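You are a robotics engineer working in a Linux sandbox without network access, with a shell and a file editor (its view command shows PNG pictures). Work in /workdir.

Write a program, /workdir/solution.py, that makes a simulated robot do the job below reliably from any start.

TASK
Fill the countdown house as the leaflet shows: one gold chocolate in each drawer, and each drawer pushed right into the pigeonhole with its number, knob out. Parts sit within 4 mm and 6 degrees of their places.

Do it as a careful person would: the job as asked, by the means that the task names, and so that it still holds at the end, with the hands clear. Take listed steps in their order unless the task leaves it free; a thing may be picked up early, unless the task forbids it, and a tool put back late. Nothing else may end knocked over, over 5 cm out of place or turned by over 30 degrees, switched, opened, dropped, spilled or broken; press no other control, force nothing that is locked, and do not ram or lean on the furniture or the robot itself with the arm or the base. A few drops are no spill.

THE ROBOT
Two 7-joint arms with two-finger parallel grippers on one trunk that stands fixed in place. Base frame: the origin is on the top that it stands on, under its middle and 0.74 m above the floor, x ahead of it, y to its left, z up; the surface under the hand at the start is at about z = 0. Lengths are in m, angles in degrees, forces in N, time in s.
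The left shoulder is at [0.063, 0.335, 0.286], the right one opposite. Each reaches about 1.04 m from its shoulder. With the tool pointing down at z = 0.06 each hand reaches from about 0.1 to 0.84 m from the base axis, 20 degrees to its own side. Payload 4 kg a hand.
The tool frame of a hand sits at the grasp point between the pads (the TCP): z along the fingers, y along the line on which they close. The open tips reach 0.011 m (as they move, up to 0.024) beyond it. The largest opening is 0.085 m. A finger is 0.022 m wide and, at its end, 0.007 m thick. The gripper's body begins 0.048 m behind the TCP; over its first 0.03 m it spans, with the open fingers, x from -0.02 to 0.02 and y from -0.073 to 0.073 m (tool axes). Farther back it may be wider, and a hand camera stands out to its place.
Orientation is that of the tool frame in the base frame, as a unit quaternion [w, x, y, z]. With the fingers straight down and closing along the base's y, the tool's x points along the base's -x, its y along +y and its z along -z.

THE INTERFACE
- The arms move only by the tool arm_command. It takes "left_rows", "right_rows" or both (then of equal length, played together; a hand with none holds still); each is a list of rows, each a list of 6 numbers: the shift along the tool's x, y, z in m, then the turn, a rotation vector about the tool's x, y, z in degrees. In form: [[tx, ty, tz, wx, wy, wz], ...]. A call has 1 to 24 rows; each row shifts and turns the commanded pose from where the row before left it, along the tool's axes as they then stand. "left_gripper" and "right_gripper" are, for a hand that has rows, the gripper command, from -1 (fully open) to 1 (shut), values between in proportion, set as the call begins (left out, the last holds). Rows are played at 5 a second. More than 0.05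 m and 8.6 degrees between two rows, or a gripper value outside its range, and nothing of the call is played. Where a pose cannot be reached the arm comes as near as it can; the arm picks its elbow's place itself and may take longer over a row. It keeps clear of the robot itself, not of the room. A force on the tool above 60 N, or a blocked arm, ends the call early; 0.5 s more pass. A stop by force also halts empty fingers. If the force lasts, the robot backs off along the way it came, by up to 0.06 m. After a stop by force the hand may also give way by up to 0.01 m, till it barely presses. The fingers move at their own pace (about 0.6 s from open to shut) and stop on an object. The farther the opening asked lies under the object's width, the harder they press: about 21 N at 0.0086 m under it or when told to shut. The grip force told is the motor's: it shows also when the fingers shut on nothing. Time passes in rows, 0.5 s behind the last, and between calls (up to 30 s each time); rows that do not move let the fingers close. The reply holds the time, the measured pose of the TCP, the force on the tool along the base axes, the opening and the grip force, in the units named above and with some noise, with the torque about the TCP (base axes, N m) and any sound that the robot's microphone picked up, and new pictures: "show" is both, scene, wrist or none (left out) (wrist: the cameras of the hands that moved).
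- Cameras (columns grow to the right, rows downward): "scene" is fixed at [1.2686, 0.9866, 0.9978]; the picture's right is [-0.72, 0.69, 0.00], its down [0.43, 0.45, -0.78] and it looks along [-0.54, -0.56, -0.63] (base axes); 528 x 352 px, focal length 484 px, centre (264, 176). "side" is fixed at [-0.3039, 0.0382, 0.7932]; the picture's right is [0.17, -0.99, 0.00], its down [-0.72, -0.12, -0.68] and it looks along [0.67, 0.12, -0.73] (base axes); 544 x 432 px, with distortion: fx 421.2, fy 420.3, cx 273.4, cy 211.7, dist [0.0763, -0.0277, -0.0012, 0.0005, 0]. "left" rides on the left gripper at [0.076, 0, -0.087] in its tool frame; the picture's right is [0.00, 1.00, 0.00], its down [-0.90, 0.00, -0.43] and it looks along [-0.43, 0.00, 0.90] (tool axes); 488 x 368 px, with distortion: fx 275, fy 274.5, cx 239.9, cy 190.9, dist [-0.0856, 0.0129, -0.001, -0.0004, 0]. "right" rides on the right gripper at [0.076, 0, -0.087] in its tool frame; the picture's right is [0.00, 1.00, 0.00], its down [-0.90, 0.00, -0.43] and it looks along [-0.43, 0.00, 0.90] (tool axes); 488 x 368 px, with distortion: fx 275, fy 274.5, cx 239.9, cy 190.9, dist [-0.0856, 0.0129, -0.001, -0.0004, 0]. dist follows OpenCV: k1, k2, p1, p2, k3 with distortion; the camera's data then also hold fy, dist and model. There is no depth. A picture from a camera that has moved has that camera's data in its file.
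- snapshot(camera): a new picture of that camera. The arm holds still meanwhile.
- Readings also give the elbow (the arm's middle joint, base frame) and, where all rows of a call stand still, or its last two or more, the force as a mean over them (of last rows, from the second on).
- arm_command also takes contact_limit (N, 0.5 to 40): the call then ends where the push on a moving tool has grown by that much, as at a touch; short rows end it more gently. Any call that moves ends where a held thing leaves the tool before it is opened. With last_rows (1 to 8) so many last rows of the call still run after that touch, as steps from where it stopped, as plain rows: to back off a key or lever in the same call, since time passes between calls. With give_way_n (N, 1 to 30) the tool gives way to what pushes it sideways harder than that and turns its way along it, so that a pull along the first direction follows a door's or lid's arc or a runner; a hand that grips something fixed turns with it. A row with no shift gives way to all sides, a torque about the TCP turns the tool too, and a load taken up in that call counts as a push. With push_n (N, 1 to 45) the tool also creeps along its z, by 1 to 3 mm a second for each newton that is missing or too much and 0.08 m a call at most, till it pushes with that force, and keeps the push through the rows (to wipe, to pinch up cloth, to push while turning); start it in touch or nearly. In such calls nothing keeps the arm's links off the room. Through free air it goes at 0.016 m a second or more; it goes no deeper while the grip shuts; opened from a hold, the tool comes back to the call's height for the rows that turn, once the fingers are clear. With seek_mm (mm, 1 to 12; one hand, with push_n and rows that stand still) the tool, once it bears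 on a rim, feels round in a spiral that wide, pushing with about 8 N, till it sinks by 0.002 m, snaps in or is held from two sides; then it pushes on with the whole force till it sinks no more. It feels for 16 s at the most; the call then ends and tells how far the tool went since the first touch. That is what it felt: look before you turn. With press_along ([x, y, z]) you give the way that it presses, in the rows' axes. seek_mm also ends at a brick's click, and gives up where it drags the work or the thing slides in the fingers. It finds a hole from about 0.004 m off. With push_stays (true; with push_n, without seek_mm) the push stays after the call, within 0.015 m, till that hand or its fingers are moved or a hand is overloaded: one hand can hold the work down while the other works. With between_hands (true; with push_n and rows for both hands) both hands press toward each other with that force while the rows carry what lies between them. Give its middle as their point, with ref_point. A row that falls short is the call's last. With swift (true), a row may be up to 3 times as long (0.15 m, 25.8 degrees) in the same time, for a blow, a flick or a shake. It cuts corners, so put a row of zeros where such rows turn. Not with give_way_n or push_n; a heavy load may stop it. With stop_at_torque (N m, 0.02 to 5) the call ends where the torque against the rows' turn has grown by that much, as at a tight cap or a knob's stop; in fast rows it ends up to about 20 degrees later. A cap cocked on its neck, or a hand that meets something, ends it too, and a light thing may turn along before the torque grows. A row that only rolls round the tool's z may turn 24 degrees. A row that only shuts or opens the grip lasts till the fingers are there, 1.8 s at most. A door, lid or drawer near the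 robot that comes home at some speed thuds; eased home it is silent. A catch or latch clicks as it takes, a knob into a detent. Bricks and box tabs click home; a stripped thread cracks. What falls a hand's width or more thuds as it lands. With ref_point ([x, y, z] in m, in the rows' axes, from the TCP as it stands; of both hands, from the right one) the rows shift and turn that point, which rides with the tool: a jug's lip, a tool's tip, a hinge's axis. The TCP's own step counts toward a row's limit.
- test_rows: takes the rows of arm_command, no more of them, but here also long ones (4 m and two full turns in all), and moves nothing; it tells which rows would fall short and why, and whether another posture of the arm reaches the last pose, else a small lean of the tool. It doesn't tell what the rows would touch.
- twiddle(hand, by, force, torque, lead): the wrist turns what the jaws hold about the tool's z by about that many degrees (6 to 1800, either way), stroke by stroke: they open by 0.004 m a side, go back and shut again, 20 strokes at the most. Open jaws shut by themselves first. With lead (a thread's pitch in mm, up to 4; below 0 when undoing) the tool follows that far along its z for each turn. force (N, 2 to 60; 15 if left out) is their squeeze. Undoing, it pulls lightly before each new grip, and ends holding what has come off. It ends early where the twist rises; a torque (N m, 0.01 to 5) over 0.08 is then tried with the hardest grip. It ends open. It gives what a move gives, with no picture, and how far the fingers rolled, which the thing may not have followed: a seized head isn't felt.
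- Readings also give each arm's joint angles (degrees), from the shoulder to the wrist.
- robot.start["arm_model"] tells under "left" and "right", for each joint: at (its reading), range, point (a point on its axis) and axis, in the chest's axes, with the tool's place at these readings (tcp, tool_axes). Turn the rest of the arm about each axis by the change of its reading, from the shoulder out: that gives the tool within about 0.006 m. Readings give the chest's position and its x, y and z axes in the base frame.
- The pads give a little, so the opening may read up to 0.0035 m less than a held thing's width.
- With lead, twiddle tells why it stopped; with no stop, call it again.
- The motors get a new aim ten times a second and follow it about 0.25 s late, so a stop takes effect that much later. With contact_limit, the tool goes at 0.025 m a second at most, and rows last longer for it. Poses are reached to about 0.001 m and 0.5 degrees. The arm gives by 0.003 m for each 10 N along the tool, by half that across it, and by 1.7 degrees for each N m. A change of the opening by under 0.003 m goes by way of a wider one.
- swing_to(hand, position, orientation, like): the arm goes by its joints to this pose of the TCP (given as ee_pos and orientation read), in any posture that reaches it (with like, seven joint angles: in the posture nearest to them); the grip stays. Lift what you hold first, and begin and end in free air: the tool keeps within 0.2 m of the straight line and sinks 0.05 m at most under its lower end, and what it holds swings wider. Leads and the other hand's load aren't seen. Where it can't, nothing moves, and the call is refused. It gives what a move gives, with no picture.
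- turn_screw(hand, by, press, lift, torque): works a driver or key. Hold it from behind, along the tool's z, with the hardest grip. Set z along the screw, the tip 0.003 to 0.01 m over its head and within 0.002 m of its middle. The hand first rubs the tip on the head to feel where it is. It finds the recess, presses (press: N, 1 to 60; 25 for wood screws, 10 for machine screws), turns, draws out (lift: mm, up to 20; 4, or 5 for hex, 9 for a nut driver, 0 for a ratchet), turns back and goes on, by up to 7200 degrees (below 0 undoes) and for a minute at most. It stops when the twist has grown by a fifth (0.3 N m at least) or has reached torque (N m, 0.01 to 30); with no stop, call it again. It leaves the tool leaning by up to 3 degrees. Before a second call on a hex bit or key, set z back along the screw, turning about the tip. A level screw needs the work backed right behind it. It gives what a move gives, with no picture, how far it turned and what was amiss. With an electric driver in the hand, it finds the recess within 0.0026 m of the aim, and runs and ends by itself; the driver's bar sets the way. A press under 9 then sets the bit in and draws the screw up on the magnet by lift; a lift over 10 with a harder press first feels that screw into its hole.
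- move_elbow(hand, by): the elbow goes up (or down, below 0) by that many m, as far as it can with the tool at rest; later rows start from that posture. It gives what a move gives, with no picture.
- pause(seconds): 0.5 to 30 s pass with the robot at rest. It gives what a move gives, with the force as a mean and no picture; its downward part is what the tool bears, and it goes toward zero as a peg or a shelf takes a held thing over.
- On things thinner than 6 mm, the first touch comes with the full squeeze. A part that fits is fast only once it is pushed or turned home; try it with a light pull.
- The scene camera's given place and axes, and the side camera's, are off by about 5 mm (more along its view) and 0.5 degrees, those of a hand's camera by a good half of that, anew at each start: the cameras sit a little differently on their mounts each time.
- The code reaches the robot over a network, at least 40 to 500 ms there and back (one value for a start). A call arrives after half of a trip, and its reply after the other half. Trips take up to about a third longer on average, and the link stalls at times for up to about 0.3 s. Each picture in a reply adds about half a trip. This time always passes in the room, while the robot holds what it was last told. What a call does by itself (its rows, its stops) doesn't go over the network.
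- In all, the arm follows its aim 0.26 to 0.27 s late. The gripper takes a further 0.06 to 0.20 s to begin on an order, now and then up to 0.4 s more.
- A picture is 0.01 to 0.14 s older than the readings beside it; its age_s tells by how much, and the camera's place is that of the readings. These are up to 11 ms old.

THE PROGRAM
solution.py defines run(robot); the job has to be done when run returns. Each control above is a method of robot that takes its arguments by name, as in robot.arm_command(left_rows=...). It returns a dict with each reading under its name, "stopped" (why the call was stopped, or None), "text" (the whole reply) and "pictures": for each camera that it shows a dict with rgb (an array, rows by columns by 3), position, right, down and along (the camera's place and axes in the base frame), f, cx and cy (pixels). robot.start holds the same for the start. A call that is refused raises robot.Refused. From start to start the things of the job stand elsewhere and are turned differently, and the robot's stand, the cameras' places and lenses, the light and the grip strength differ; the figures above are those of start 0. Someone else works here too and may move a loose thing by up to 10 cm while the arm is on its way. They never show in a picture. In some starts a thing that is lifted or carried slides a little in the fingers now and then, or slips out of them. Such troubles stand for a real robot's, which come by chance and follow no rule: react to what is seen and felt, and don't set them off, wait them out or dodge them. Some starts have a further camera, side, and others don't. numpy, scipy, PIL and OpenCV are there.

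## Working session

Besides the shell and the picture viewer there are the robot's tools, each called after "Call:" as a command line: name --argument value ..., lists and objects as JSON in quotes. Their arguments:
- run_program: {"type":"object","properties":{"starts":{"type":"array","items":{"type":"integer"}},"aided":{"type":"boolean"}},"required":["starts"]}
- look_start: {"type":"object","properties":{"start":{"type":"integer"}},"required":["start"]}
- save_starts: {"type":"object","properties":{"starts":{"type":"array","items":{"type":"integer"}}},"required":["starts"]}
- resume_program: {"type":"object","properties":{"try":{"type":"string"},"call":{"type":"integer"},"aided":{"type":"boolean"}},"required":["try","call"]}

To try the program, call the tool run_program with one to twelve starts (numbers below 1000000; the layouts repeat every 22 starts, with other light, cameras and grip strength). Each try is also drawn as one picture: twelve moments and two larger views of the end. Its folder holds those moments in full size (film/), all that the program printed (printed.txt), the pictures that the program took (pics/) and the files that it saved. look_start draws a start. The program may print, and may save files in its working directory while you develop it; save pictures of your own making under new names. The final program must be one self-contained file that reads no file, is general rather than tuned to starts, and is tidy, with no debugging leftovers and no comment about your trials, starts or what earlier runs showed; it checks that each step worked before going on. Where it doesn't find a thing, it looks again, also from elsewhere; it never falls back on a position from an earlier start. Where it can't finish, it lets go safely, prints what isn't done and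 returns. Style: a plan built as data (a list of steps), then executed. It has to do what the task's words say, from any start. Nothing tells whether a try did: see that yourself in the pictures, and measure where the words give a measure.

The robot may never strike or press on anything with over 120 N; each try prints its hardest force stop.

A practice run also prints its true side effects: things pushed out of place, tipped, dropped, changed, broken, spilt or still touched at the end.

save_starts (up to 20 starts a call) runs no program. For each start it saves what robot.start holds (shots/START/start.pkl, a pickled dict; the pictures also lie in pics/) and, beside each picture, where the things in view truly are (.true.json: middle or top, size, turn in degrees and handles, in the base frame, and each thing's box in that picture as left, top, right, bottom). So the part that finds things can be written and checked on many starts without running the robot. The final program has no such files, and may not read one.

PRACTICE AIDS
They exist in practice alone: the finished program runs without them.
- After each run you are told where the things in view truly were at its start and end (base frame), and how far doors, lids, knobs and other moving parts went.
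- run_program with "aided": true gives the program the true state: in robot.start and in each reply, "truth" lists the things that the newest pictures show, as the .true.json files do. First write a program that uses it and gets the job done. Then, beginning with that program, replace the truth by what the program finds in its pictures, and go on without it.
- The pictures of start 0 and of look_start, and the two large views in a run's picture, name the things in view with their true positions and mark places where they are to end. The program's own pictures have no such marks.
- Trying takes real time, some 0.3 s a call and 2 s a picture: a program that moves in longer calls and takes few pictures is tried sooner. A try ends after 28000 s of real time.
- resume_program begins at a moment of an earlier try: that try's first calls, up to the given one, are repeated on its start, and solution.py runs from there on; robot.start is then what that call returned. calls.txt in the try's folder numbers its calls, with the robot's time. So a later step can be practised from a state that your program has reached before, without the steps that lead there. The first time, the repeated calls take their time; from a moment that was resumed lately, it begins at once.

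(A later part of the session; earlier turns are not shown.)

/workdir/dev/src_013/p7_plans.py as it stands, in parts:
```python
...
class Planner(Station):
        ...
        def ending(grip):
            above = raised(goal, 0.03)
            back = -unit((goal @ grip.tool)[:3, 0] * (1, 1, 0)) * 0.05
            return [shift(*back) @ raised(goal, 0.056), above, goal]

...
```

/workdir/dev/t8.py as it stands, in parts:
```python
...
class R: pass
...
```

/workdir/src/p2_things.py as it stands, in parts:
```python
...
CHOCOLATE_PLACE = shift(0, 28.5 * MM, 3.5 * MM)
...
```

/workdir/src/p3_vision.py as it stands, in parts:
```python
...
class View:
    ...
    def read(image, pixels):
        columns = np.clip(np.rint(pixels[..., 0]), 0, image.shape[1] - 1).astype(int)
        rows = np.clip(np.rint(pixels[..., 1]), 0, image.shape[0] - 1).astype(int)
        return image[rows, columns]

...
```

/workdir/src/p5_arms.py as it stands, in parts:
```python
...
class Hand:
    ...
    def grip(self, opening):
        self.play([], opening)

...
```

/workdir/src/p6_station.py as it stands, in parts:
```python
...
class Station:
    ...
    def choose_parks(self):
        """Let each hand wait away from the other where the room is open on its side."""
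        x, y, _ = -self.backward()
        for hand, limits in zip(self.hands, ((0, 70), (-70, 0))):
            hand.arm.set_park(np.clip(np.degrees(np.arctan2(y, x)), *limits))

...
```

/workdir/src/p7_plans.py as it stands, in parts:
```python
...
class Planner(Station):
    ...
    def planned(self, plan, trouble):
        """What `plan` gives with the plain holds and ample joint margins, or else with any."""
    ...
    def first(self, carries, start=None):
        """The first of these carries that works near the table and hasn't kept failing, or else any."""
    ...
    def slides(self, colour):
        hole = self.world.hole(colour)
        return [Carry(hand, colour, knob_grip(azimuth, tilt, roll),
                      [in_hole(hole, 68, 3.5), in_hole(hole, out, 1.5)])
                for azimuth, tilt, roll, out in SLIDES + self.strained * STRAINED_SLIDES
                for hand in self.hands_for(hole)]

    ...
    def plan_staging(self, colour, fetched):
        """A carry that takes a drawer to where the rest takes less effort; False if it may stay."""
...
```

```bash
cd /workdir; cat src/p8_job.py src/p9_run.py
```

```text
# ---------------------------------------------------------------- the steps

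SEARCH_PLACES = [(0.35, 0.0), (0.6, -0.25), (0.6, 0.2), (0.2, 0.2), (0.35, -0.4), (0.4, 0.4)]
FLUSH = 2                   # millimetres that a drawer may stand out
ROUGHLY = 5                 # millimetres by which a picture may misjudge that


class Handling(Planner):
    """Finding things, taking them up and letting them go."""

    attempt = None          # the carry that the present step has begun

    def look_round(self):
        for camera in self.robot.start["pictures"]:
            if camera not in HANDS:
                self.world.observe(View(self.robot.snapshot(camera=camera)["pictures"][camera]),
                                   self.robot_blocks())

    def seek(self, what, found):
        """Look from one place after another till `found` says so."""
        for aside, place in itertools.product((0, 60), SEARCH_PLACES):
            if found():
                return
            self.look_at(np.r_[place, 0], aside=aside)
        if not found():
            raise Setback(f"{what} can't be found")

    def locate(self, name):
        poses, blur = self.world.poses, self.world.blur
        if name in poses and blur[name] > 3 * MM:
            self.look_at(poses[name][:3, 3])
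        self.seek(name, lambda: name in poses)

    def sight_house(self, view):
        """The house as a close picture shows it."""
        world, shape = self.world, SHAPES["house"]
        known, hiders = world.poses.get("house"), view.hiders + world.solids("house")
        if known is not None:
            find = max((Find(view, shape, refine(view, shape, pose, hiders, FREE), hiders)
                        for pose in (known, best_move(view, shape, known, 0.002, 4, hiders)[1])),
                       key=lambda find: find.merit)
            _log('house', _six(known, find.pose), find.support, find.share, find.paint)
            if find.support > 0.55:
                level = levelled(find.pose, np.array([0, HOUSE_FRONT, HOLE_FLOORS[0]]) * MM)
                if find.support > 0.8 and apart(known, level)[0] > 2.5 * MM:
                    world.poses["house"] = level
                return find.pose
            world.blur["house"] = np.inf
        raise Setback("the house is no longer where it was")

    def take(self, carry):
        """Go to a thing, look, grip it and carry it to the pose for the look at its goal."""
        hand, name, grip, world = carry.hand, carry.name, carry.grip, self.world
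        self.attempt, opening = carry, grip.width + grip.play
        checked = name in world.filled, world.centred(name)
        self.swing(hand, hand.arm.aloft(grip.approach(world.poses[name])[0]), carry.posture)
        for _ in range(3):
            last = world.poses[name]
            hand.move(grip.approach(last)[0], opening=opening)
            self.look(hand)
            distance, angle = apart(last, world.poses.get(name, TABLE.poses[0]))
            if distance > 0.02 or angle > (10 if name in COLOURS else 25):
                raise Setback(f"{name} is no longer where it was")
            if distance < 0.004:
                break
        if checked != (name in world.filled, world.centred(name)):
            raise Setback(f"the {name} drawer's contents aren't as they were")
        carry.start = world.poses[name]
        _, near, grasp = grip.approach(carry.start)
        if Leg([hand.pose, near, grasp], opening, self.room(hand, name), 0.5 * MM).gap() < 0:
            raise Setback(f"the fingers have no room at {name}")
        hand.move(near, grasp, touch=4)
        hand.grip(grip.width - grip.squeeze)
        if not hand.holds(grip):
            hand.grip(opening)
            raise Setback(f"the grip on {name} failed")
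        world.forget(name)
        hand.carry, hand.trail = carry, []
        hand.move(*[pose @ grip.tool for pose in carry.way(carry.start)], stride=0.025)

    def reach_out(self, hand, grip, way, posture):
        """Bring an empty hand to the first pose of a way, and look."""
        if posture is not None:
            self.swing(hand, hand.arm.aloft(way[0]), posture)
        hand.move(way[0], opening=max(grip.width, MM))
        return self.look(hand)

    def look_past(self, carry, tool):
        """Look with a thing in the hand, and make sure that it still is there."""
        hand = carry.hand
        load = shape_of(carry.name).blocks.at(hand.pose @ inverse(tool)).grown(0.007)
        view = self.look(hand, carry.name, load)
        if not hand.holds(carry.grip):
            raise Setback(f"{carry.name} has left the fingers")
        return view

    def held(self, carry, tool):
        """Look at the thing in the hand; the tool's pose in its frame, and the view."""
        hand, shape = carry.hand, shape_of(carry.name)
        view = self.look_past(carry, tool)
        expected = hand.pose @ inverse(tool)
        if Sighting(view, shape, expected, 1.5).share < 0.25:
            return tool, view
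        find = find_held(view, shape, expected, hand.pose)
        _log('held', _six(expected, find.pose), find.support, find.share, find.paint)
        distance, angle = apart(find.pose @ carry.grip.tool, hand.pose)
        if find.support < 0.6 or distance > 9 * MM or angle > 12:
            raise Setback(f"{carry.name} has slid in the fingers")
        return inverse(find.pose) @ hand.pose, view

    def need_room(self, carry, tool, poses, load=NOTHING):
        """Make sure that the hand, holding the thing as it now does, gets through these poses."""
        way = [pose @ tool for pose in poses]
        if Leg(way, carry.grip.width, self.room(carry.hand), -1.5 * MM, load).gap() < 0:
            raise Setback(f"there is no room to set {carry.name} down")

    def leave(self, hand):
        """Let go, draw back and look."""
        grip, hand.carry = hand.carry.grip, None
        hand.grip(grip.width + max(grip.slack, 0.008))
        hand.move(*grip.approach(hand.pose @ inverse(grip.tool))[1::-1], stride=0.02)
        return self.look(hand)

    def leave_inside(self, hand, grip, lead):
        """Let go within a drawer: open up to its walls, narrow the fingers to get out, and look."""
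        hand.carry = None
        for _ in range(4):
            hand.grip(grip.width + 0.004)
            hand.move(raised(hand.pose, 0.002))
            hand.grip(grip.width)
            if hand.squeeze < 0.5:
                break
        hand.move(raised(hand.pose, 0.045), lead, stride=0.015)
        self.look(hand)

    def set_down(self, carry):
        """Take a thing to another place on the table."""
        hand, tool, goal = carry.hand, carry.grip.tool, carry.ending[-1]
        self.take(carry)
        self.look_past(carry, tool)
        self.need_room(carry, tool, carry.ending, shape_of(carry.name).blocks.at(inverse(tool)).grown(0.005))
        hand.move(*[pose @ tool for pose in carry.ending[:-1] + [raised(goal, 0.01)]], stride=0.02)
        hand.glide([raised(goal, -0.002) @ tool], 0.002, touch=2)
        if carry.name in COLOURS and upright(goal):
            self.world.note(carry.name, levelled(goal), 2 * MM)
        self.leave(hand)

    def put_back(self, hand):
        """Take a held thing back along the way that it came."""
        carry, (grasp, *way) = hand.carry, hand.trail
        hand.glide([pose for pose in way[::-1] if apart(pose, grasp)[0] > 0.015], 0.025)
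        hand.glide([grasp], 0.004, touch=2)
        if hand.holds(carry.grip):
            self.world.note(carry.name, carry.start, 2 * MM)
            self.leave(hand)

    def recover(self):
        """Put back what a hand still holds, draw the hands clear and see how things stand."""
        self.world.staged.clear()
        if self.attempt:
            self.failures[self.attempt.kind] += 1
        for hand in self.hands:
            if hand.carry and hand.holds(hand.carry.grip):
                self.put_back(hand)
            lost, hand.carry, place = hand.carry, None, hand.pose[:3, 3] * (1, 1, 0)
            self.rise(hand)
            if lost:
                self.world.filled.pop(lost.name, None)
                self.world.fallen.add(lost.name)
                self.look_at(place, 0.33)
            elif hand is self.busy:
                self.look(hand)


class Job(Handling):
    """Each step is a method that acts and checks, or raises Setback, and one that tells if it's done."""

    def __init__(self, robot):
        super().__init__(robot)
        self.fetched, self.surveyed = set(), False

    def survey(self):
        world = self.world
        for hand in self.hands:
            self.park(hand)
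        self.look_round()
        self.seek("the house or the leaflet", lambda: {"house", "leaflet"} <= set(world.poses))
        self.choose_parks()
        for hand in self.hands[::-1]:
            if hand.mount is None:
                self.calibrate(hand)
        self.locate("house")
        for name in COLOURS:
            if name not in world.housed:
                with suppress(Setback):
                    self.locate(name)
        self.surveyed = True

    def is_surveyed(self):
        return self.surveyed and "house" in self.world.poses and self.world.blur["house"] < np.inf

    def stand_up(self, name):
        carry = self.planned(lambda: self.plan_righting(name), f"no hand can set {name} upright")
        self.world.filled.pop(name, None)
        self.set_down(carry)
        self.look_at(carry.ending[-1][:3, 3], 0.24)

    def find_drawer(self, colour):
        if colour not in self.world.poses:
            self.world.fallen.add(colour)
        self.locate(colour)
        if not upright(self.world.poses[colour]):
            self.stand_up(colour)

    def has_drawer(self, colour):
        poses = self.world.poses
        return colour in self.world.housed or (colour in poses and upright(poses[colour]))

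    def find_chocolate(self, colour):
        world = self.world
        if not world.chocolates():
            self.look_at(world.poses[colour][:3, 3], 0.28)
            self.seek("a chocolate", lambda: colour in world.filled or world.chocolates())
        if not self.has_chocolate(colour):
            self.stand_up(min(world.chocolates(), key=lambda name: sum(
                count for kind, count in self.failures.items() if kind[0] == name)))

    def has_chocolate(self, colour):
        return colour in self.world.filled or bool(self.world.good_chocolates())

    def bring(self, colour):
        """See that a drawer stands with room to work at it, and if need be nearer the house."""
        carry = self.planned(lambda: self.plan_staging(colour, colour in self.fetched),
                             f"the {colour} drawer can't be fetched")
        if carry:
            self.set_down(carry)
            self.fetched.add(carry.name)
        else:
            self.world.staged[colour] = self.world.poses[colour]

    def is_handy(self, colour):
        world = self.world
        return colour in world.housed or (colour in world.poses and colour in world.staged and np.less(
            apart(world.poses[colour], world.staged[colour]), (0.01, 8)).all())

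    def fill(self, colour):
        world, drawer = self.world, self.world.poses[colour]
        carry = self.planned(lambda: self.plan_fill(colour, drawer),
                             f"no chocolate can be brought to the {colour} drawer")
        hand, grip = carry.hand, carry.grip
        self.take(carry)
        tool, _ = self.held(carry, grip.tool)
        tool = raised(tool, (grip.tool - tool)[2, 3])
        if not self.is_handy(colour) or colour in world.filled:
            raise Setback(f"the {colour} drawer isn't as it was")
        lead, above, low = [world.poses[colour] @ inverse(drawer) @ pose for pose in carry.ending]
        self.need_room(carry, tool, [above, low])
        hand.move(above @ tool)
        hand.move(raised(above, -0.005) @ tool)
        hand.glide([low @ tool], 0.004, touch=2)
        _log('release', _six(world.poses[colour] @ CHOCOLATE_PLACE, hand.pose @ inverse(tool)))
        if hand.holds(grip) and apart(hand.pose, low @ tool)[0] > 0.01:
            raise Setback(f"the fingers met the rim of the {colour} drawer")
        self.leave_inside(hand, grip, lead @ tool)
        _log('filled', colour in world.filled and world.off_centre(colour) * 1000)
        if colour not in world.filled:
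            raise Setback(f"no chocolate is seen in the {colour} drawer")

    def is_filled(self, colour):
        return colour in self.world.filled

    def centre(self, colour):
        """Press lightly on the chocolate's dome and draw it to the middle of its drawer."""
        world, offset = self.world, self.world.off_centre(colour)
        hand, grip, way, posture = self.planned(lambda: self.plan_centring(colour),
                                                f"no hand can reach into the {colour} drawer")
        self.reach_out(hand, grip, way, posture)
        if (not self.is_handy(colour) or not self.is_filled(colour) or self.is_centred(colour)
                or np.linalg.norm(world.off_centre(colour) - offset) > 2 * MM):
            return
        place, offset = world.poses[colour] @ CHOCOLATE_PLACE, world.off_centre(colour)
        dome = place @ grip.tool
        hand.move(raised(dome, 0.042))
        hand.move(raised(dome, 0.025))
        hand.glide([raised(dome, -MM)], 0.002, touch=2)
        _log('pinch', (hand.pose - dome)[2, 3] * 1000, grip.width * 1000, offset * 1000)
        if (hand.pose - dome)[2, 3] < 5 * MM:
            hand.glide([hand.pose], press=3)
            hand.glide([shift(*place[:3, :3] @ offset * -1.15) @ hand.pose], 0.002, press=3)
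        world.filled[colour].doubt = np.inf
        hand.move(raised(hand.pose, 0.045), way[0], stride=0.015)
        self.look(hand)
        _log('centred', colour in world.filled and world.off_centre(colour) * 1000)

    def is_centred(self, colour):
        return self.world.centred(colour)

    def line_up(self, carry, tool, view):
        """Bring a held drawer squarely before its pigeonhole; that hole's pose, and the hold."""
        for _ in range(3):
            hole = self.sight_house(view) @ pigeonhole(carry.name)
            _log('lined', _six(hole, carry.hand.pose @ inverse(tool)))
            self.need_room(carry, tool, carry.ending)
            distance, angle = apart(carry.hand.pose, in_hole(hole, 64, 3.5) @ tool)
            if distance < 1.2 * MM and angle < 0.6:
                break
            carry.hand.move(in_hole(hole, 64, 3.5) @ tool)
            tool, view = self.held(carry, tool)
        return hole, tool

    def slide_in(self, colour):
        world = self.world
        carry = self.planned(lambda: self.first(self.slides(colour)),
                             f"the {colour} drawer can't be taken to its pigeonhole")
        hand = carry.hand
        last = protrusion(world.hole(colour), carry.ending[-1])
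        self.take(carry)
        tool, view = self.held(carry, carry.grip.tool)
        for _ in range(3):
            hole, tool = self.line_up(carry, tool, view)
            for out, up, stride in ((50, 3.5, 3), (30, 2.5, 5), (last + 6, 1.5, 5),
                                    (last if last > 1 else -6, 1.5, 2)):
                if stopped := hand.glide([in_hole(hole, out, up) @ tool], stride * MM, touch=3):
                    break
            out = protrusion(hole, hand.pose @ inverse(tool))
            _log('depth', _six(hole, hand.pose @ inverse(tool)))
            if out < 29 or not hand.holds(carry.grip):
                break
            hand.move(in_hole(hole, 64, 3.5) @ tool, stride=0.01)
            tool, view = self.held(carry, tool)
        else:
            raise Setback(f"the {colour} drawer catches in its pigeonhole")
        slipped = not hand.holds(carry.grip)
        world.housed[colour] = out if stopped and not slipped else max(out, FLUSH + 1)
        if not self.gauge(colour, self.leave(hand)) and slipped:
            del world.housed[colour], world.filled[colour]
            raise Setback(f"the {colour} drawer has left the fingers")

    def is_housed(self, colour):
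        return colour in self.world.housed

    def gauge(self, colour, view):
        """Whether a picture shows a drawer in the house; it overrules a depth that was felt wrongly."""
        out = find_protrusion(view, colour, self.sight_house(view), view.hiders)
        _log('gauge', colour, out)
        if out is not None and abs(out - max(self.world.housed[colour], 0)) > ROUGHLY:
            self.world.housed[colour] = out
        return out is not None

    def push_home(self, colour):
        hand, grip, way, posture = self.planned(lambda: self.plan_push(colour),
                                                f"no hand can push the {colour} drawer home")
        known = self.world.hole(colour)
        hole = self.sight_house(self.reach_out(hand, grip, way, posture)) @ pigeonhole(colour)
        hand.move(hole @ inverse(known) @ way[1])
        if not hand.glide([in_hole(hole, 5) @ grip.tool], 0.004, touch=4):
            hand.glide([in_hole(hole, -8) @ grip.tool], 0.002, touch=3)
        _log('pushed', _six(hole, hand.pose @ inverse(grip.tool)))
        self.world.housed[colour] = max(protrusion(hole, hand.pose @ inverse(grip.tool)), 0)
        hand.move(*way[1::-1])
        self.gauge(colour, self.look(hand))
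        if not self.is_flush(colour):
            raise Setback(f"the {colour} drawer still stands out")

    def is_flush(self, colour):
        return self.world.housed.get(colour, np.inf) <= FLUSH


# ---------------------------------------------------------------- the plan

@dataclass(frozen=True)
class Step:
    aim: str
    act: Callable
    done: Callable
    tries: int = 8
    vital: bool = True      # whether the later steps for its subject depend on it
    subject: tuple = ()


DRAWER_STEPS = [
    Step("find the {} drawer and have it upright", Job.find_drawer, Job.has_drawer),
    Step("find an upright chocolate for the {} drawer", Job.find_chocolate, Job.has_chocolate),
    Step("have the {} drawer at hand", Job.bring, Job.is_handy, tries=24),
    Step("put a chocolate into the {} drawer", Job.fill, Job.is_filled),
    Step("have the chocolate in the middle of the {} drawer", Job.centre, Job.is_centred, vital=False),
    Step("slide the {} drawer into its pigeonhole", Job.slide_in, Job.is_housed),
    Step("push the {} drawer right in", Job.push_home, Job.is_flush),
]
PLAN = [Step("find the things and calibrate the cameras", Job.survey, Job.is_surveyed)]
PLAN += [replace(step, aim=step.aim.format(colour), subject=(colour,))
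         for colour in COLOURS for step in DRAWER_STEPS]


def run(robot):
    """Work at the first step that isn't done, as long as it has tries left."""
    job, tries = Job(robot), Counter()

    def open_steps():
        return [step for step in PLAN if not step.done(job, *step.subject)]

    def next_step():
        blocked = set()
        for step in open_steps():
            if tries[step] < step.tries and not blocked & {(), step.subject}:
                return step
            if step.vital:
                blocked.add(step.subject)
        return None

    for step in iter(next_step, None):
        tries[step] += 1
        job.attempt = None
        try:
            _log('STEP', step.aim)
            step.act(job, *step.subject)
        except Setback as setback:
            print(f"Setback in the step to {step.aim}: {setback}")
            _log('SETBACK', setback)
            with suppress(Setback):
                job.recover()
    for hand in job.hands:
        with suppress(Setback):
            job.park(hand)
    for step in open_steps():
        print(f"Not done: {step.aim}")
```

```bash
cd /workdir; cat dev/debug.py dev/core.py dev/t8.py dev/fin.py dev/rp.py dev/mk.sh dev/ed.py; ls runs/019_start22; cat runs/019_start22/printed.txt | tail -30
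```

```text
# ---- development logging
import pickle as _pk, time as _tm
np.set_printoptions(suppress=True, linewidth=200, precision=1)
_N = [0]
def _six(a, b):
    return np.r_[(inverse(a) @ b)[:3, 3] * 1000, turn_between(a, b)]
def _log(*a):
    with open('log.txt', 'a') as f: print(*a, file=f)
_oldview = Hand.view
def _view(self):
    r = self.robot.snapshot(camera=self.side); self.reading.update(r); p = r["pictures"][self.side]
    d = dict(p); d.update(cam=self.side, mount=self.mount, opening=self.opening, tool=self.pose, truth=r.get('truth'),
                          world={k: v for k, v in _W[0].__dict__.items() if k != 'numbers'} if _W else None,
                          last={k: v for k, v in self.reading.items() if k not in ('pictures', 'arm_model', 'text')})
    _pk.dump(d, open(f'p{_N[0]:03d}.pkl', 'wb')); _log('  view', _N[0], self.side); _N[0] += 1
    _T[:] = r.get('truth') or []
    return View(p, np.eye(4) if self.mount is None else self.mount, self.opening)
Hand.view = _view
_W = []; _T = []; _C = [0]
_oldinit = World.__init__
def _init(self):
    _oldinit(self); _W[:] = [self]
World.__init__ = _init
_oldcall = Hand.call
def _call(self, control, **a):
    try:
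        return _oldcall(self, control, **a)
    finally:
        r = self.reading
        _log(f"    {r['time_s']:.1f}s cpu {_tm.process_time():.0f}", self.side, 'swing' if 'like' in a else len(a[self.side + '_rows']), self.pose[:3, 3] * 1000, self.posture.round(),
             (self.posture - a['like']).round() if 'like' in a else '', 'open %.1f %.0fN' % (self.opening * 1000, r[self.side + '_grip_force']), r[self.side + '_force'], (r['stopped'] or '')[:90], [l for l in r.get('text', '').split('\n') if 'sound' in l or 'heard' in l] or '')
Hand.call = _call
_oldglide = Hand.glide
def _glide(self, poses, *a, **k):
    r = _oldglide(self, poses, *a, **k)
    with open('log.txt', 'a') as f: print('          err', _six(poses[-1], self.pose), k.get('touch', ''), file=f)
    return r
Hand.glide = _glide
def _true_offset(colour):
    d = [t for t in _T if t['name'].startswith(colour) and 'drawer' in t['name']]
    if not d: return None
    T = on_table(*d[0]['centre'][:2], d[0]['yaw']) @ shift(y=-.0195, z=d[0]['centre'][2] - 0.021)
    o = [(apply(inverse(T), t['centre']) * 1000 - (0, 28.5, 0), t['tilt']) for t in _T if 'choc' in t['name']]
    return [x for x in o if np.abs(x[0][:2]).max() < 20]
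import glob as _g,pickle,time,sys
sys.path.insert(0,'/workdir/dev')
for _f in sorted(_g.glob('/workdir/src/p*.py')): exec(compile(open(_f).read(),_f,'exec'))
from mont import mont
from tr import truth
np.set_printoptions(suppress=True,linewidth=170,precision=2)
_log=lambda *a:None;_six=lambda a,b:np.r_[(inverse(a)@b)[:3,3]*1000,turn_between(a,b)]
def L(run,k): return pickle.load(open(f'/workdir/runs/{run}/p{k:03d}.pkl','rb'))
def tpose(t):
    T=on_table(*t['centre'][:2],t['yaw'])
    return T@shift(y=-.0195) if 'drawer' in t['name'] else T
def draw(v,items,s=2):
    im=cv2.resize(v.image.astype(np.uint8)[...,::-1]*(0.6+0.4*v.clear[...,None]),None,fx=s,fy=s,interpolation=cv2.INTER_CUBIC).clip(0,255).astype(np.uint8)
    for sh,T in items:
        P,W=sh.edges(apply(inverse(T),v.eye))
        for u in v.project(apply(T,P)): cv2.circle(im,tuple(((u+.5)*s-.5).round().astype(int)),1,(255,0,255),-1)
        for nm,P in sh.paints(apply(inverse(T),v.eye))[1:]:
            for u in v.project(apply(T,P)): cv2.circle(im,tuple(((u+.5)*s-.5).round().astype(int)),1,(255,255,0),-1)
    return im
def V(p,mount=None):
    m=mount if mount is not None else p.get('mount')
    return View(p,np.eye(4) if m is None else m,p['opening'])
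def wdraw(v,poses,s=1.5,k=None):
    im=draw(v,[(shape_of(n),T) for n,T in poses.items()],s)
    if k is not None: cv2.putText(im,str(k),(8,24),0,0.8,(0,255,255),2)
    return im
exec(open('/workdir/dev/core.py').read())
class R: pass
def setup(s):
    r=R();r.start=pickle.load(open(f'../shots/{s}/start.pkl','rb'));j=Job(r);w=j.world;T=truth(s)
    v=View(r.start['pictures']['scene']);w.observe(v);off=shift(*np.mean([(tpose(T[c+' little drawer'])-w.poses[c])[:3,3] for c in COLOURS if c in w.poses],0));w.poses['leaflet']=off@w.poses['leaflet']
    ch=[off@w.poses.pop(n) for n in w.chocolates()]
    if len(ch)<8:
        C=np.array([t['centre'] for t in T['choc']]);ch=[shift(*c[:2],.004) for c in list(C)+[C[6]+C[3]-C[2]]]
    for n,t in T.items():
        if n!='choc': w.note(n.split()[0].replace('countdown','house'),tpose(t),0)
    for i,P in enumerate(ch): w.note(f'chocolate {i}',P,0)
    cells=np.argwhere(np.ones(CELLS));P=np.c_[cells*CELL+CORNER,np.zeros(len(cells))];C=np.array([c[:3,3] for c in ch])
    v.pose=off@v.pose
    hid=(w.solids()+j.robot_blocks()).grown(.008).hide(P,v.eye);tab=v.read(cv2.morphologyEx(v.paint('table'),cv2.MORPH_CLOSE,np.ones((5,5))),v.project(P))>0
    ty=min((90,135,180),key=lambda a:abs(wrap(a-yaw_of(w.poses['leaflet']))));n=turn(z=ty)[:3,1]
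    D=np.array([w.poses[c][:3,3] for c in COLOURS])
    w.bare.flat[:]=(np.linalg.norm(P[:,None]-C,axis=2).min(1)>.045)&np.where(hid,P@n>(D@n).min()-.04,tab)
    return j
if __name__=='__main__':
  for s in map(int,sys.argv[1:]):
    j=setup(s);w=j.world;out=f'{s}:'
    for c in COLOURS:
      t=time.process_time();out+=' | '
      try:
        for _ in range(5):
            k=j.planned(lambda:j.plan_staging(c,_>0),'NOFETCH')
            if not k: break
            j.busy=k.hand;w.poses[c]=k.ending[-1];out+='F%s%.0f/%.0f/%.0f%s '%(k.hand.side[0],k.grip.width*1000,k.grip.cost,k.height*100,'!'*j.strained)
        k=j.planned(lambda:j.plan_fill(c,w.poses[c]),'NOFILL');j.busy=k.hand;w.forget(k.name);out+='C%s%.0f/%.0f%s '%(k.hand.side[0],np.degrees(np.arccos(-k.grip.tool[2,2])),k.height*100,'!'*j.strained)
        k=j.planned(lambda:j.first(j.slides(c)),'NOSLIDE');j.busy=k.hand;w.forget(c);w.housed[c]=max(3,-(inverse(w.hole(c))@k.ending[-1])[1,3]*1000);out+='S%s%.0f/%.0f%s '%(k.hand.side[0],np.degrees(np.arccos(-k.grip.tool[2,2])),k.height*100,'!'*j.strained)
        h,g,_,_=j.planned(lambda:j.plan_push(c),'NOPUSH');out+='P%s%.0f%s '%(h.side[0],np.degrees(np.arccos(-g.tool[2,2])),'!'*j.strained);w.housed[c]=0
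      except Setback as e: out+=str(e);w.forget(c)
      out+='%.0fs'%(time.process_time()-t)
    print(out,flush=True)
"""usage: fin.py run...  : steps, setbacks and the time of each try"""
import sys,re,glob
for pat in sys.argv[1:]:
    for d in sorted(glob.glob(f'/workdir/runs/{pat}*')):
        ls=open(d+'/log.txt').read().split('\n'); t=0; out=[]; v=0
        for i,l in enumerate(ls):
            m=re.match(r'\s+([\d.]+)s cpu',l)
            if m: t=float(m.group(1))
            m=re.match(r'\s+view (\d+)',l)
            if m: v=int(m.group(1))
            if l.startswith('STEP'):
                c=[c for c in 'red orange yellow green teal blue purple pink'.split() if ' '+c+' ' in l]
                k=[k for w,k in (('upright chocolate','CHOC'),('have it upright','FIND'),('at hand','b'),('put a','F'),('middle','C'),('slide','S'),('push','P'),('calibrate','SURVEY')) if w in l][0]
                c=c[0] if c else ''
                if not out or c!=last: out.append(f'\n  {c}@{t:.0f}s/v{v}:')
                last=c; out.append(k)
            if l.startswith('SETBACK'): out.append(f'[L{i+1} v{v} {l[8:70]}]')
        print(d[14:],' '.join(out))
exec(open('/workdir/dev/core.py').read())
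class R: pass
def replay(run,k):
    """A Job in the state that it had just before view k."""
    s=int(run.split('start')[1]);p=L(run,k);r=R()
    import os
    r.start=pickle.load(open(f'/workdir/shots/{s if os.path.exists(f"/workdir/shots/{s}") else s%22}/start.pkl','rb'))
    j=Job(r);j.hands[0].reading.update(p['last'])
    for n,v in p['world'].items():
        if isinstance(v,dict): getattr(j.world,n).update(v)
        else: setattr(j.world,n,v)
    j.busy=j.hands[p['cam']=='right'];j.surveyed=True
    return j
#!/bin/bash
cd /workdir; cat src/p*.py "$@" > solution.py; python -m pyflakes solution.py 2>/dev/null; python -c "import ast;ast.parse(open('solution.py').read())"
class Ed:
    def __init__(s,f): s.f='/workdir/src/'+f;s.s=open(s.f).read()
    def rep(s,a,b):
        assert s.s.count(a)==1,(a,s.s.count(a))
        s.s=s.s.replace(a,b);open(s.f,'w').write(s.s)
    def span(s,a,b,new):
        i=s.s.index(a);j=len(s.s) if b is None else s.s.index(b,i)
        s.s=s.s[:i]+new+s.s[j:];open(s.f,'w').write(s.s)
calls.txt
film
film.png
printed.txt
solution.py
[0.  0.2 0.3] [  79.8   33.9  -30.9   58.    16.8   91.9 -106.5] [ 2.3  4.   4.  76.  -0.4 99.9  1.6]
-0.8022423866456465
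(0.059, 0.207, 14) 14 every row is in reach
(0.059, 0.207, -14) 14 right hand would fall short: row 5, 6, 7, 8, 9, 10, 11, 12, 13 (row 5: the arm would meet the other arm; short by 0.009 m and 0.0 degrees; another posture of the arm reaches the last pose)
(0.059, 0.207, 0) 14 right hand would fall short: row 6, 7, 8, 9, 10, 11, 12, 13 (row 6: the arm would meet the other arm; short by 0.019 m and 0.0 degrees; another posture of the arm reaches the last pose)
(0.059, 0.19, 0) 14 every row is in reach
(0.059, 0.17, 0) 14 every row is in reach
```

```bash
cd /workdir/dev; export OMP_NUM_THREADS=1; python - <<'E'
s=open('t8.py').read()
s=s.replace("    return j\n","    j.choose_parks()\n    return j\n")
s=s.replace("""        k=j.planned(lambda:j.first(j.slides(c)),'NOSLIDE')""","""        w.filled[c]=R();w.filled[c].pose=CHOCOLATE_PLACE
        if j.strained or not j.first(j.slides(c)):
          for _ in range(4):
            k=j.planned(lambda:j.plan_staging(c,True),'NOFETCH2')
            if not k: break
            j.busy=k.hand;w.poses[c]=k.ending[-1];out+='G%s%.0f/%.0f/%.0f%s '%(k.hand.side[0],k.grip.width*1000,k.grip.cost,k.height*100,'!'*j.strained)
        k=j.planned(lambda:j.first(j.slides(c)),'NOSLIDE')""")
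s=s.replace("j.busy=k.hand;w.poses[c]=k.ending[-1];out+='F","j.busy=k.hand;w.poses[k.name]=k.ending[-1];out+='F")
open('t8.py','w').write(s)
E
ls ../shots | tr '\n' ' '; (timeout 3000 python t8.py 16 0 1 2 3 4 5 6 7 8 9 > o1.txt 2>&1 &) ; (timeout 3000 python t8.py 13 10 11 12 14 15 17 18 19 20 21 > o2.txt 2>&1 &); sleep 560; cat o1.txt o2.txt
```

```text
0 1 10 11 12 13 14 15 16 17 18 19 2 20 21 22 23 24 25 3 4 44 45 5 6 7 8 9 16: | Fl50/0/6 Cr0/6 Sl55/6 Pl17 1s | Fl50/0/6 Cr0/6 Sl55/2 Pl20 3s | Cr14/2 Sl42/2 Pl37 1s | Fl50/2/6! Fl57/3/2! Cr0/6 Sl45/2! Pr17 7s | Cr14/6 Sl55/2 Pl20 1s | Fl50/0/2 Cr0/6 Sl55/2 Pl20 6s | Fl3/5/2 Cr0/2 Sl42/2 Pl42 3s | Fl50/2/2! Fl57/3/2! Fr57/2/6! Cr0/6 Sr17/2! Pr20 11s
0: | Fl50/0/6 Cr0/6 Sl55/6 Pl40 2s | Fl50/0/6 Cr0/6 Sl55/6 Pl20 2s | Cr0/2 Sl35/2 Pl20 1s | Fl3/6/6 Cr0/6 Sl42/2 Pl37 3s | Cr26/2 Sl55/2 Pl20 5s | Fl50/0/2 Cr0/2 Sl55/2 Pl20 5s | Fl50/0/2 Cr0/6 Sl55/2 Pl20 1s | Fl57/3/2 Fr3/7/6 Cr14/2 Sl42/2 Pl42 9s
1: | Fr50/1/6 Cr0/6 Sr35/6 Pr37 3s | Fr50/1/6 Cr0/6 Sr35/2 Pr37 2s | Fr50/0/2 Cr0/2 Sl55/2 Pl37 3s | Fr50/1/6 Cr0/6 Sl55/2 Pl37 2s | Cr0/6 Sl47/2 Pl35 1s | Fr50/1/2 Cr0/6 Sl55/2 Pl42 2s | Fr50/0/2 Cr0/2 Sl55/2 Pl42 1s | Fr50/0/2 Cr0/2 Sl55/2 Pl37 1s
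2: | Fr50/0/6 Cr0/6 Sl35/2 Pl37 3s | Fr50/1/2 Cr0/6 Sl55/6 Pl37 4s | Cr0/6 Sl41/2 Pl37 1s | Fr50/0/6 Cr0/6 Sl55/2 Pl37 2s | Fr50/0/2 Cr0/2 Sl55/2 Pl35 2s | Fr50/1/2 Cr14/2 Sr41/2 Pr42 9s | Fr50/0/2 Cr0/2 Sl55/2 Pl42 1s | Fr50/0/2 Cr14/6 Sl55/2 Pl37 4s
3: | Cr0/6 Sr35/6 Pr40 4s | Fr50/0/6 Cr0/6 Sl55/2 Pl40 2s | Cl0/6 Sl42/2 Pl40 1s | Fr50/0/6 Cr0/6 Sl55/2 Pl35 2s | Fl50/0/2 Cr0/2 Sl55/2 Pl45 4s | Fr50/0/2 Cr0/2 Sl55/2 Pl45 3s | Fr50/0/2 Cr0/6 Sl55/2 Pl45 1s | Fr50/0/2 Cr0/6 Sl55/2 Pl35 2s
4: | Cr14/6 Sr35/6 Pr40 17s | Fr50/0/6 Cr0/2 Sl42/6 Pl40 5s | Cl0/6 Sl48/2 Pl40 1s | Fr57/2/6 Cr0/6 Sr37/2 Pr40 2s | Fr50/0/2 Cr0/2 Sl55/2 Pl45 3s | Fr50/0/2 Cr0/6 Sl55/2 Pl45 2s | Fr50/0/2 Cr0/6 Sl55/2 Pl45 1s | Fr50/0/2 Cr0/6 Sl55/2 Pl37 4s
5: | Fr50/1/6 Cr0/6 Sr35/2 Pr40 3s | Fr57/2/6 Cr0/6 Sr35/2 Pr40 3s | Fr50/1/6 Cr14/2 Sr35/2 Pr40 9s | Fr57/2/6 Cr14/2 Sr35/2 Pr40 2s | Fl50/1/2 Cl0/2 Sl55/2 Pl45 3s | Fr50/1/2 Cr0/6 Sl55/2 Pl45 3s | Fr50/0/2 Cr0/6 Sl55/2 Pl41 2s | Fr50/1/2 Cr14/2 Sr35/2 Pr40 2s
6: | Fr50/1/6 Cr0/2 Sl41/2 Pl40 5s | Fr50/0/6 Cr0/6 Sl55/2 Pl40 3s | Fr50/1/6 Cr0/2 Sl55/2 Pl40 3s | Fr50/0/6 Cr0/6 Sl55/2 Pl37 1s | Fr50/0/2 Cr0/6 Sl55/2 Pl35 2s | Cr0/2 Sl37/2 Pl45 2s | Fr50/0/2 Cr0/2 Sl55/2 Pl45 1s | Fr50/0/2 Cr14/2 Sl55/2 Pl37 3s
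7: | Cr14/6 Sl47/6 Pl37 8s | Fr50/0/6 Cr0/6 Sl35/6 Pl37 2s | Cr0/6 Sl41/2 Pl37 1s | Fr50/0/6 Cr0/6 Sl55/2 Pl37 1s | Fr50/1/2 Cr0/2 Sr35/2 Pr35 14s | Fr50/0/2 Cr0/6 Sl55/2 Pl42 2s | Fr50/0/2 Cr0/2 Sl55/2 Pl42 2s | Fr50/0/2 Cr14/6 Sl55/2 Pl37 6s
8: | Fr50/1/6 Cr14/2 Sr35/6 Pr40 6s | Fr57/2/6 Cr0/6 Sl55/2 Pl40 2s | Fr50/0/2 Cr0/2 Sl55/2 Pl40 2s | Fr57/2/6 Cr0/6 Sl55/2 Pl37 2s | Cr26/6 Sl55/2 Pl35 5s | Fr50/1/2 Cr14/2 Sl55/2 Pl45 6s | Fr57/2/2 Cr0/6 Sl55/2 Pl45 2s | Fr57/2/2 Cr0/6 Sl55/2 Pl37 2s
9: | Fr50/0/6 Cr0/2 Sl55/6 Pl37 2s | Fr50/0/2 Cr0/2 Sr41/6 Pr37 10s | Fr50/0/6 Cr0/2 Sl35/2 Pl37 5s | Fr50/0/2 Cr0/6 Sl55/2 Pl37 1s | Cl0/6 Sl55/2 Pl35 1s | Fr50/0/2 Cr0/2 Sl55/2 Pl45 4s | Fr50/0/2 Cr0/6 Sl55/2 Pl45 2s | Fr50/0/2 Cr0/6 Sl55/2 Pl37 2s
13: | Fr50/0/6 Cl0/6 Sr41/6 Pr37 6s | Fr50/0/6 Cl0/6 Sr35/2 Pr37 9s | Fr50/0/2 Cl0/2 Sr47/2 Pr37 169s | Fr50/0/6 Cl0/6 Sr35/2 Pr37 13s | Fr50/0/2 Cr0/6 Sr55/2 Pr37 22s | Fr50/0/2 Cr0/6 Sr55/2 Pr42 24s | Fr50/0/2 Cr0/2 Sr47/2 Pr42 14s | Fr50/0/2 Cr14/6 Sr35/2 Pr35 16s
10: | Fr50/0/6 Cr0/6 Sl55/2 Pl40 2s | Fr57/2/6 Cr0/6 Sl55/2 Pl40 7s | Fr50/1/6 Cr14/2 Sr41/2 Pr40 5s | Fr50/1/6 Cr14/2 Sr40/2 Pr40 21s | Fr50/0/2 Cr0/2 Sr55/2 Pr45 2s | Fr50/0/2 Cr0/6 Sl55/2 Pl42 2s | Fr50/2/2 Cr14/2 Sr41/2 Pr45 3s | Fr50/1/2 Cr14/2 Sr41/2 Pr40 6s
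11: | Fr50/0/6 Cr0/6 Sr35/2 Pr37 3s | Fr50/0/6 Cr0/6 Sr35/2 Pr37 3s | Fr50/0/2 Cr0/2 Sl55/2 Pl37 4s | Fr50/0/6 Cr0/6 Sr41/2 Pr37 8s | Fr50/0/2 Cr0/6 Sr35/2 Pr35 3s | Fr50/0/2 Cr0/6 Sr37/2 Pr42 4s | Fr50/0/2 Cr0/6 Sr41/2 Pr42 3s | Fr50/0/2 Cr0/6 Sr41/2 Pr37 5s
12: | Fr50/0/6 Cr0/2 Sl55/6 Pl40 3s | Fr50/0/2 Cr0/2 Sr35/2 Pr40 3s | Fr50/0/6 Cr0/2 Sr41/2 Pr40 3s | Fr57/3/6 Cr14/6 Sr37/2 Pr40 4s | Cr0/6 Sl55/2 Pl45 1s | Fr50/0/2 Cr0/6 Sl55/2 Pl45 2s | Fr50/0/2 Cr0/6 Sl55/2 Pl42 2s | Fr50/0/2 Cr0/6 Sl55/2 Pl35 2s
14: | Fr50/0/6 Cr0/6 Sl35/2 Pl37 3s | Fr50/1/6 Cr0/6 Sl42/2 Pl37 3s | Fr50/1/2 Cr14/2 Sr41/2 Pr37 7s | Fr50/0/6 Cr0/6 Sl55/2 Pl37 2s | Cr0/2 Sl42/2 Pl35 1s | Fr50/1/2 Cr14/2 Sr41/2 Pr42 10s | Fr50/0/2 Cr0/2 Sl55/2 Pl42 2s | Fr50/0/2 Cr14/2 Sl55/2 Pl37 4s
15: | Fr50/0/6 Cr0/6 Sl55/2 Pl40 2s | Fr50/0/6 Cr0/6 Sl55/2 Pl40 2s | Fr50/0/6 Cr0/6 Sl55/2 Pl35 3s | Fr50/0/6 Cr0/6 Sr35/2 Pr40 2s | Fr50/0/2 Cr14/2 Sr47/2 Pr45 5s | Fr50/0/2 Cr0/6 Sl55/2 Pl45 2s | Fr50/0/2 Cr0/6 Sl55/2 Pl41 2s | Fr50/0/2 Cr0/6 Sr35/2 Pr40 3s
17: | Fr50/0/6 Cr0/2 Sr37/6 Pr40 11s | Fr50/0/6 Cr0/6 Sl47/6 Pl40 3s | Fr50/1/2 Cr0/6 Sl35/2 Pl40 2s | Fr50/0/6 Cr0/6 Sl55/2 Pl40 2s | Fr50/1/2 Cr0/2 Sr35/2 Pr35 11s | Fr50/0/2 Cr0/6 Sl55/2 Pl45 2s | Fr50/0/2 Cr0/2 Sl55/2 Pl45 1s | Fr50/0/2 Cr0/2 Sl55/2 Pl40 2s
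18: | Fr50/0/6 Cr0/6 Sl55/6 Pl37 2s | Fr50/0/2 Cr0/6 Sl55/6 Pl37 1s | Cl0/6 Sr37/2 Pr37 1s | Fr50/0/6 Cr0/6 Sl55/2 Pl37 1s | Fr50/0/2 Cr0/2 Sl55/2 Pl35 12s | Fr50/1/2 Cr14/2 Sl48/2 Pl45 8s | Fr50/0/2 Cr0/6 Sl55/2 Pl45 1s | Fr50/0/2 Cr0/6 Sl55/2 Pl37 2s
```

```bash
cd /workdir; sleep 45; tail -3 dev/o2.txt; dev/mk.sh dev/debug.py; cp -r src dev/src_020
```

```text
18: | Fr50/0/6 Cr0/6 Sl55/6 Pl37 2s | Fr50/0/2 Cr0/6 Sl55/6 Pl37 1s | Cl0/6 Sr37/2 Pr37 1s | Fr50/0/6 Cr0/6 Sl55/2 Pl37 1s | Fr50/0/2 Cr0/2 Sl55/2 Pl35 12s | Fr50/1/2 Cr14/2 Sl48/2 Pl45 8s | Fr50/0/2 Cr0/6 Sl55/2 Pl45 1s | Fr50/0/2 Cr0/6 Sl55/2 Pl37 2s
19: | Cr0/6 Sl55/6 Pl37 28s | Fr50/0/2 Cr0/6 Sl55/6 Pl37 2s | Cr0/6 Sl55/2 Pl37 1s | Fr50/0/6 Cr0/6 Sl55/2 Pl37 2s | Cr0/6 Sl55/2 Pl35 1s | Fr50/0/2 Cr0/6 Sl55/2 Pl42 2s | Fr50/0/2 Cr0/2 Sl55/2 Pl42 2s | Fr50/0/2 Cr14/6 Sl55/2 Pl37 7s
20: | Fr50/0/6 Cr0/6 Sl55/2 Pl40 2s | Fr50/0/2 Cr0/6 Sl55/2 Pl40 3s | Fr50/0/6 Cr0/6 Sl55/2 Pl40 2s | Fr50/0/6 Cr0/6 Sl55/2 Pl35 2s | Fr50/0/2 Cr0/2 Sl55/2 Pl45 3s | Fr50/0/2 Cr0/2 Sl55/2 Pl45 3s | Fr50/0/2 Cr0/6 Sl55/2 Pl45 2s | Fr50/0/2 Cr0/6 Sl55/2 Pl35 2s
```

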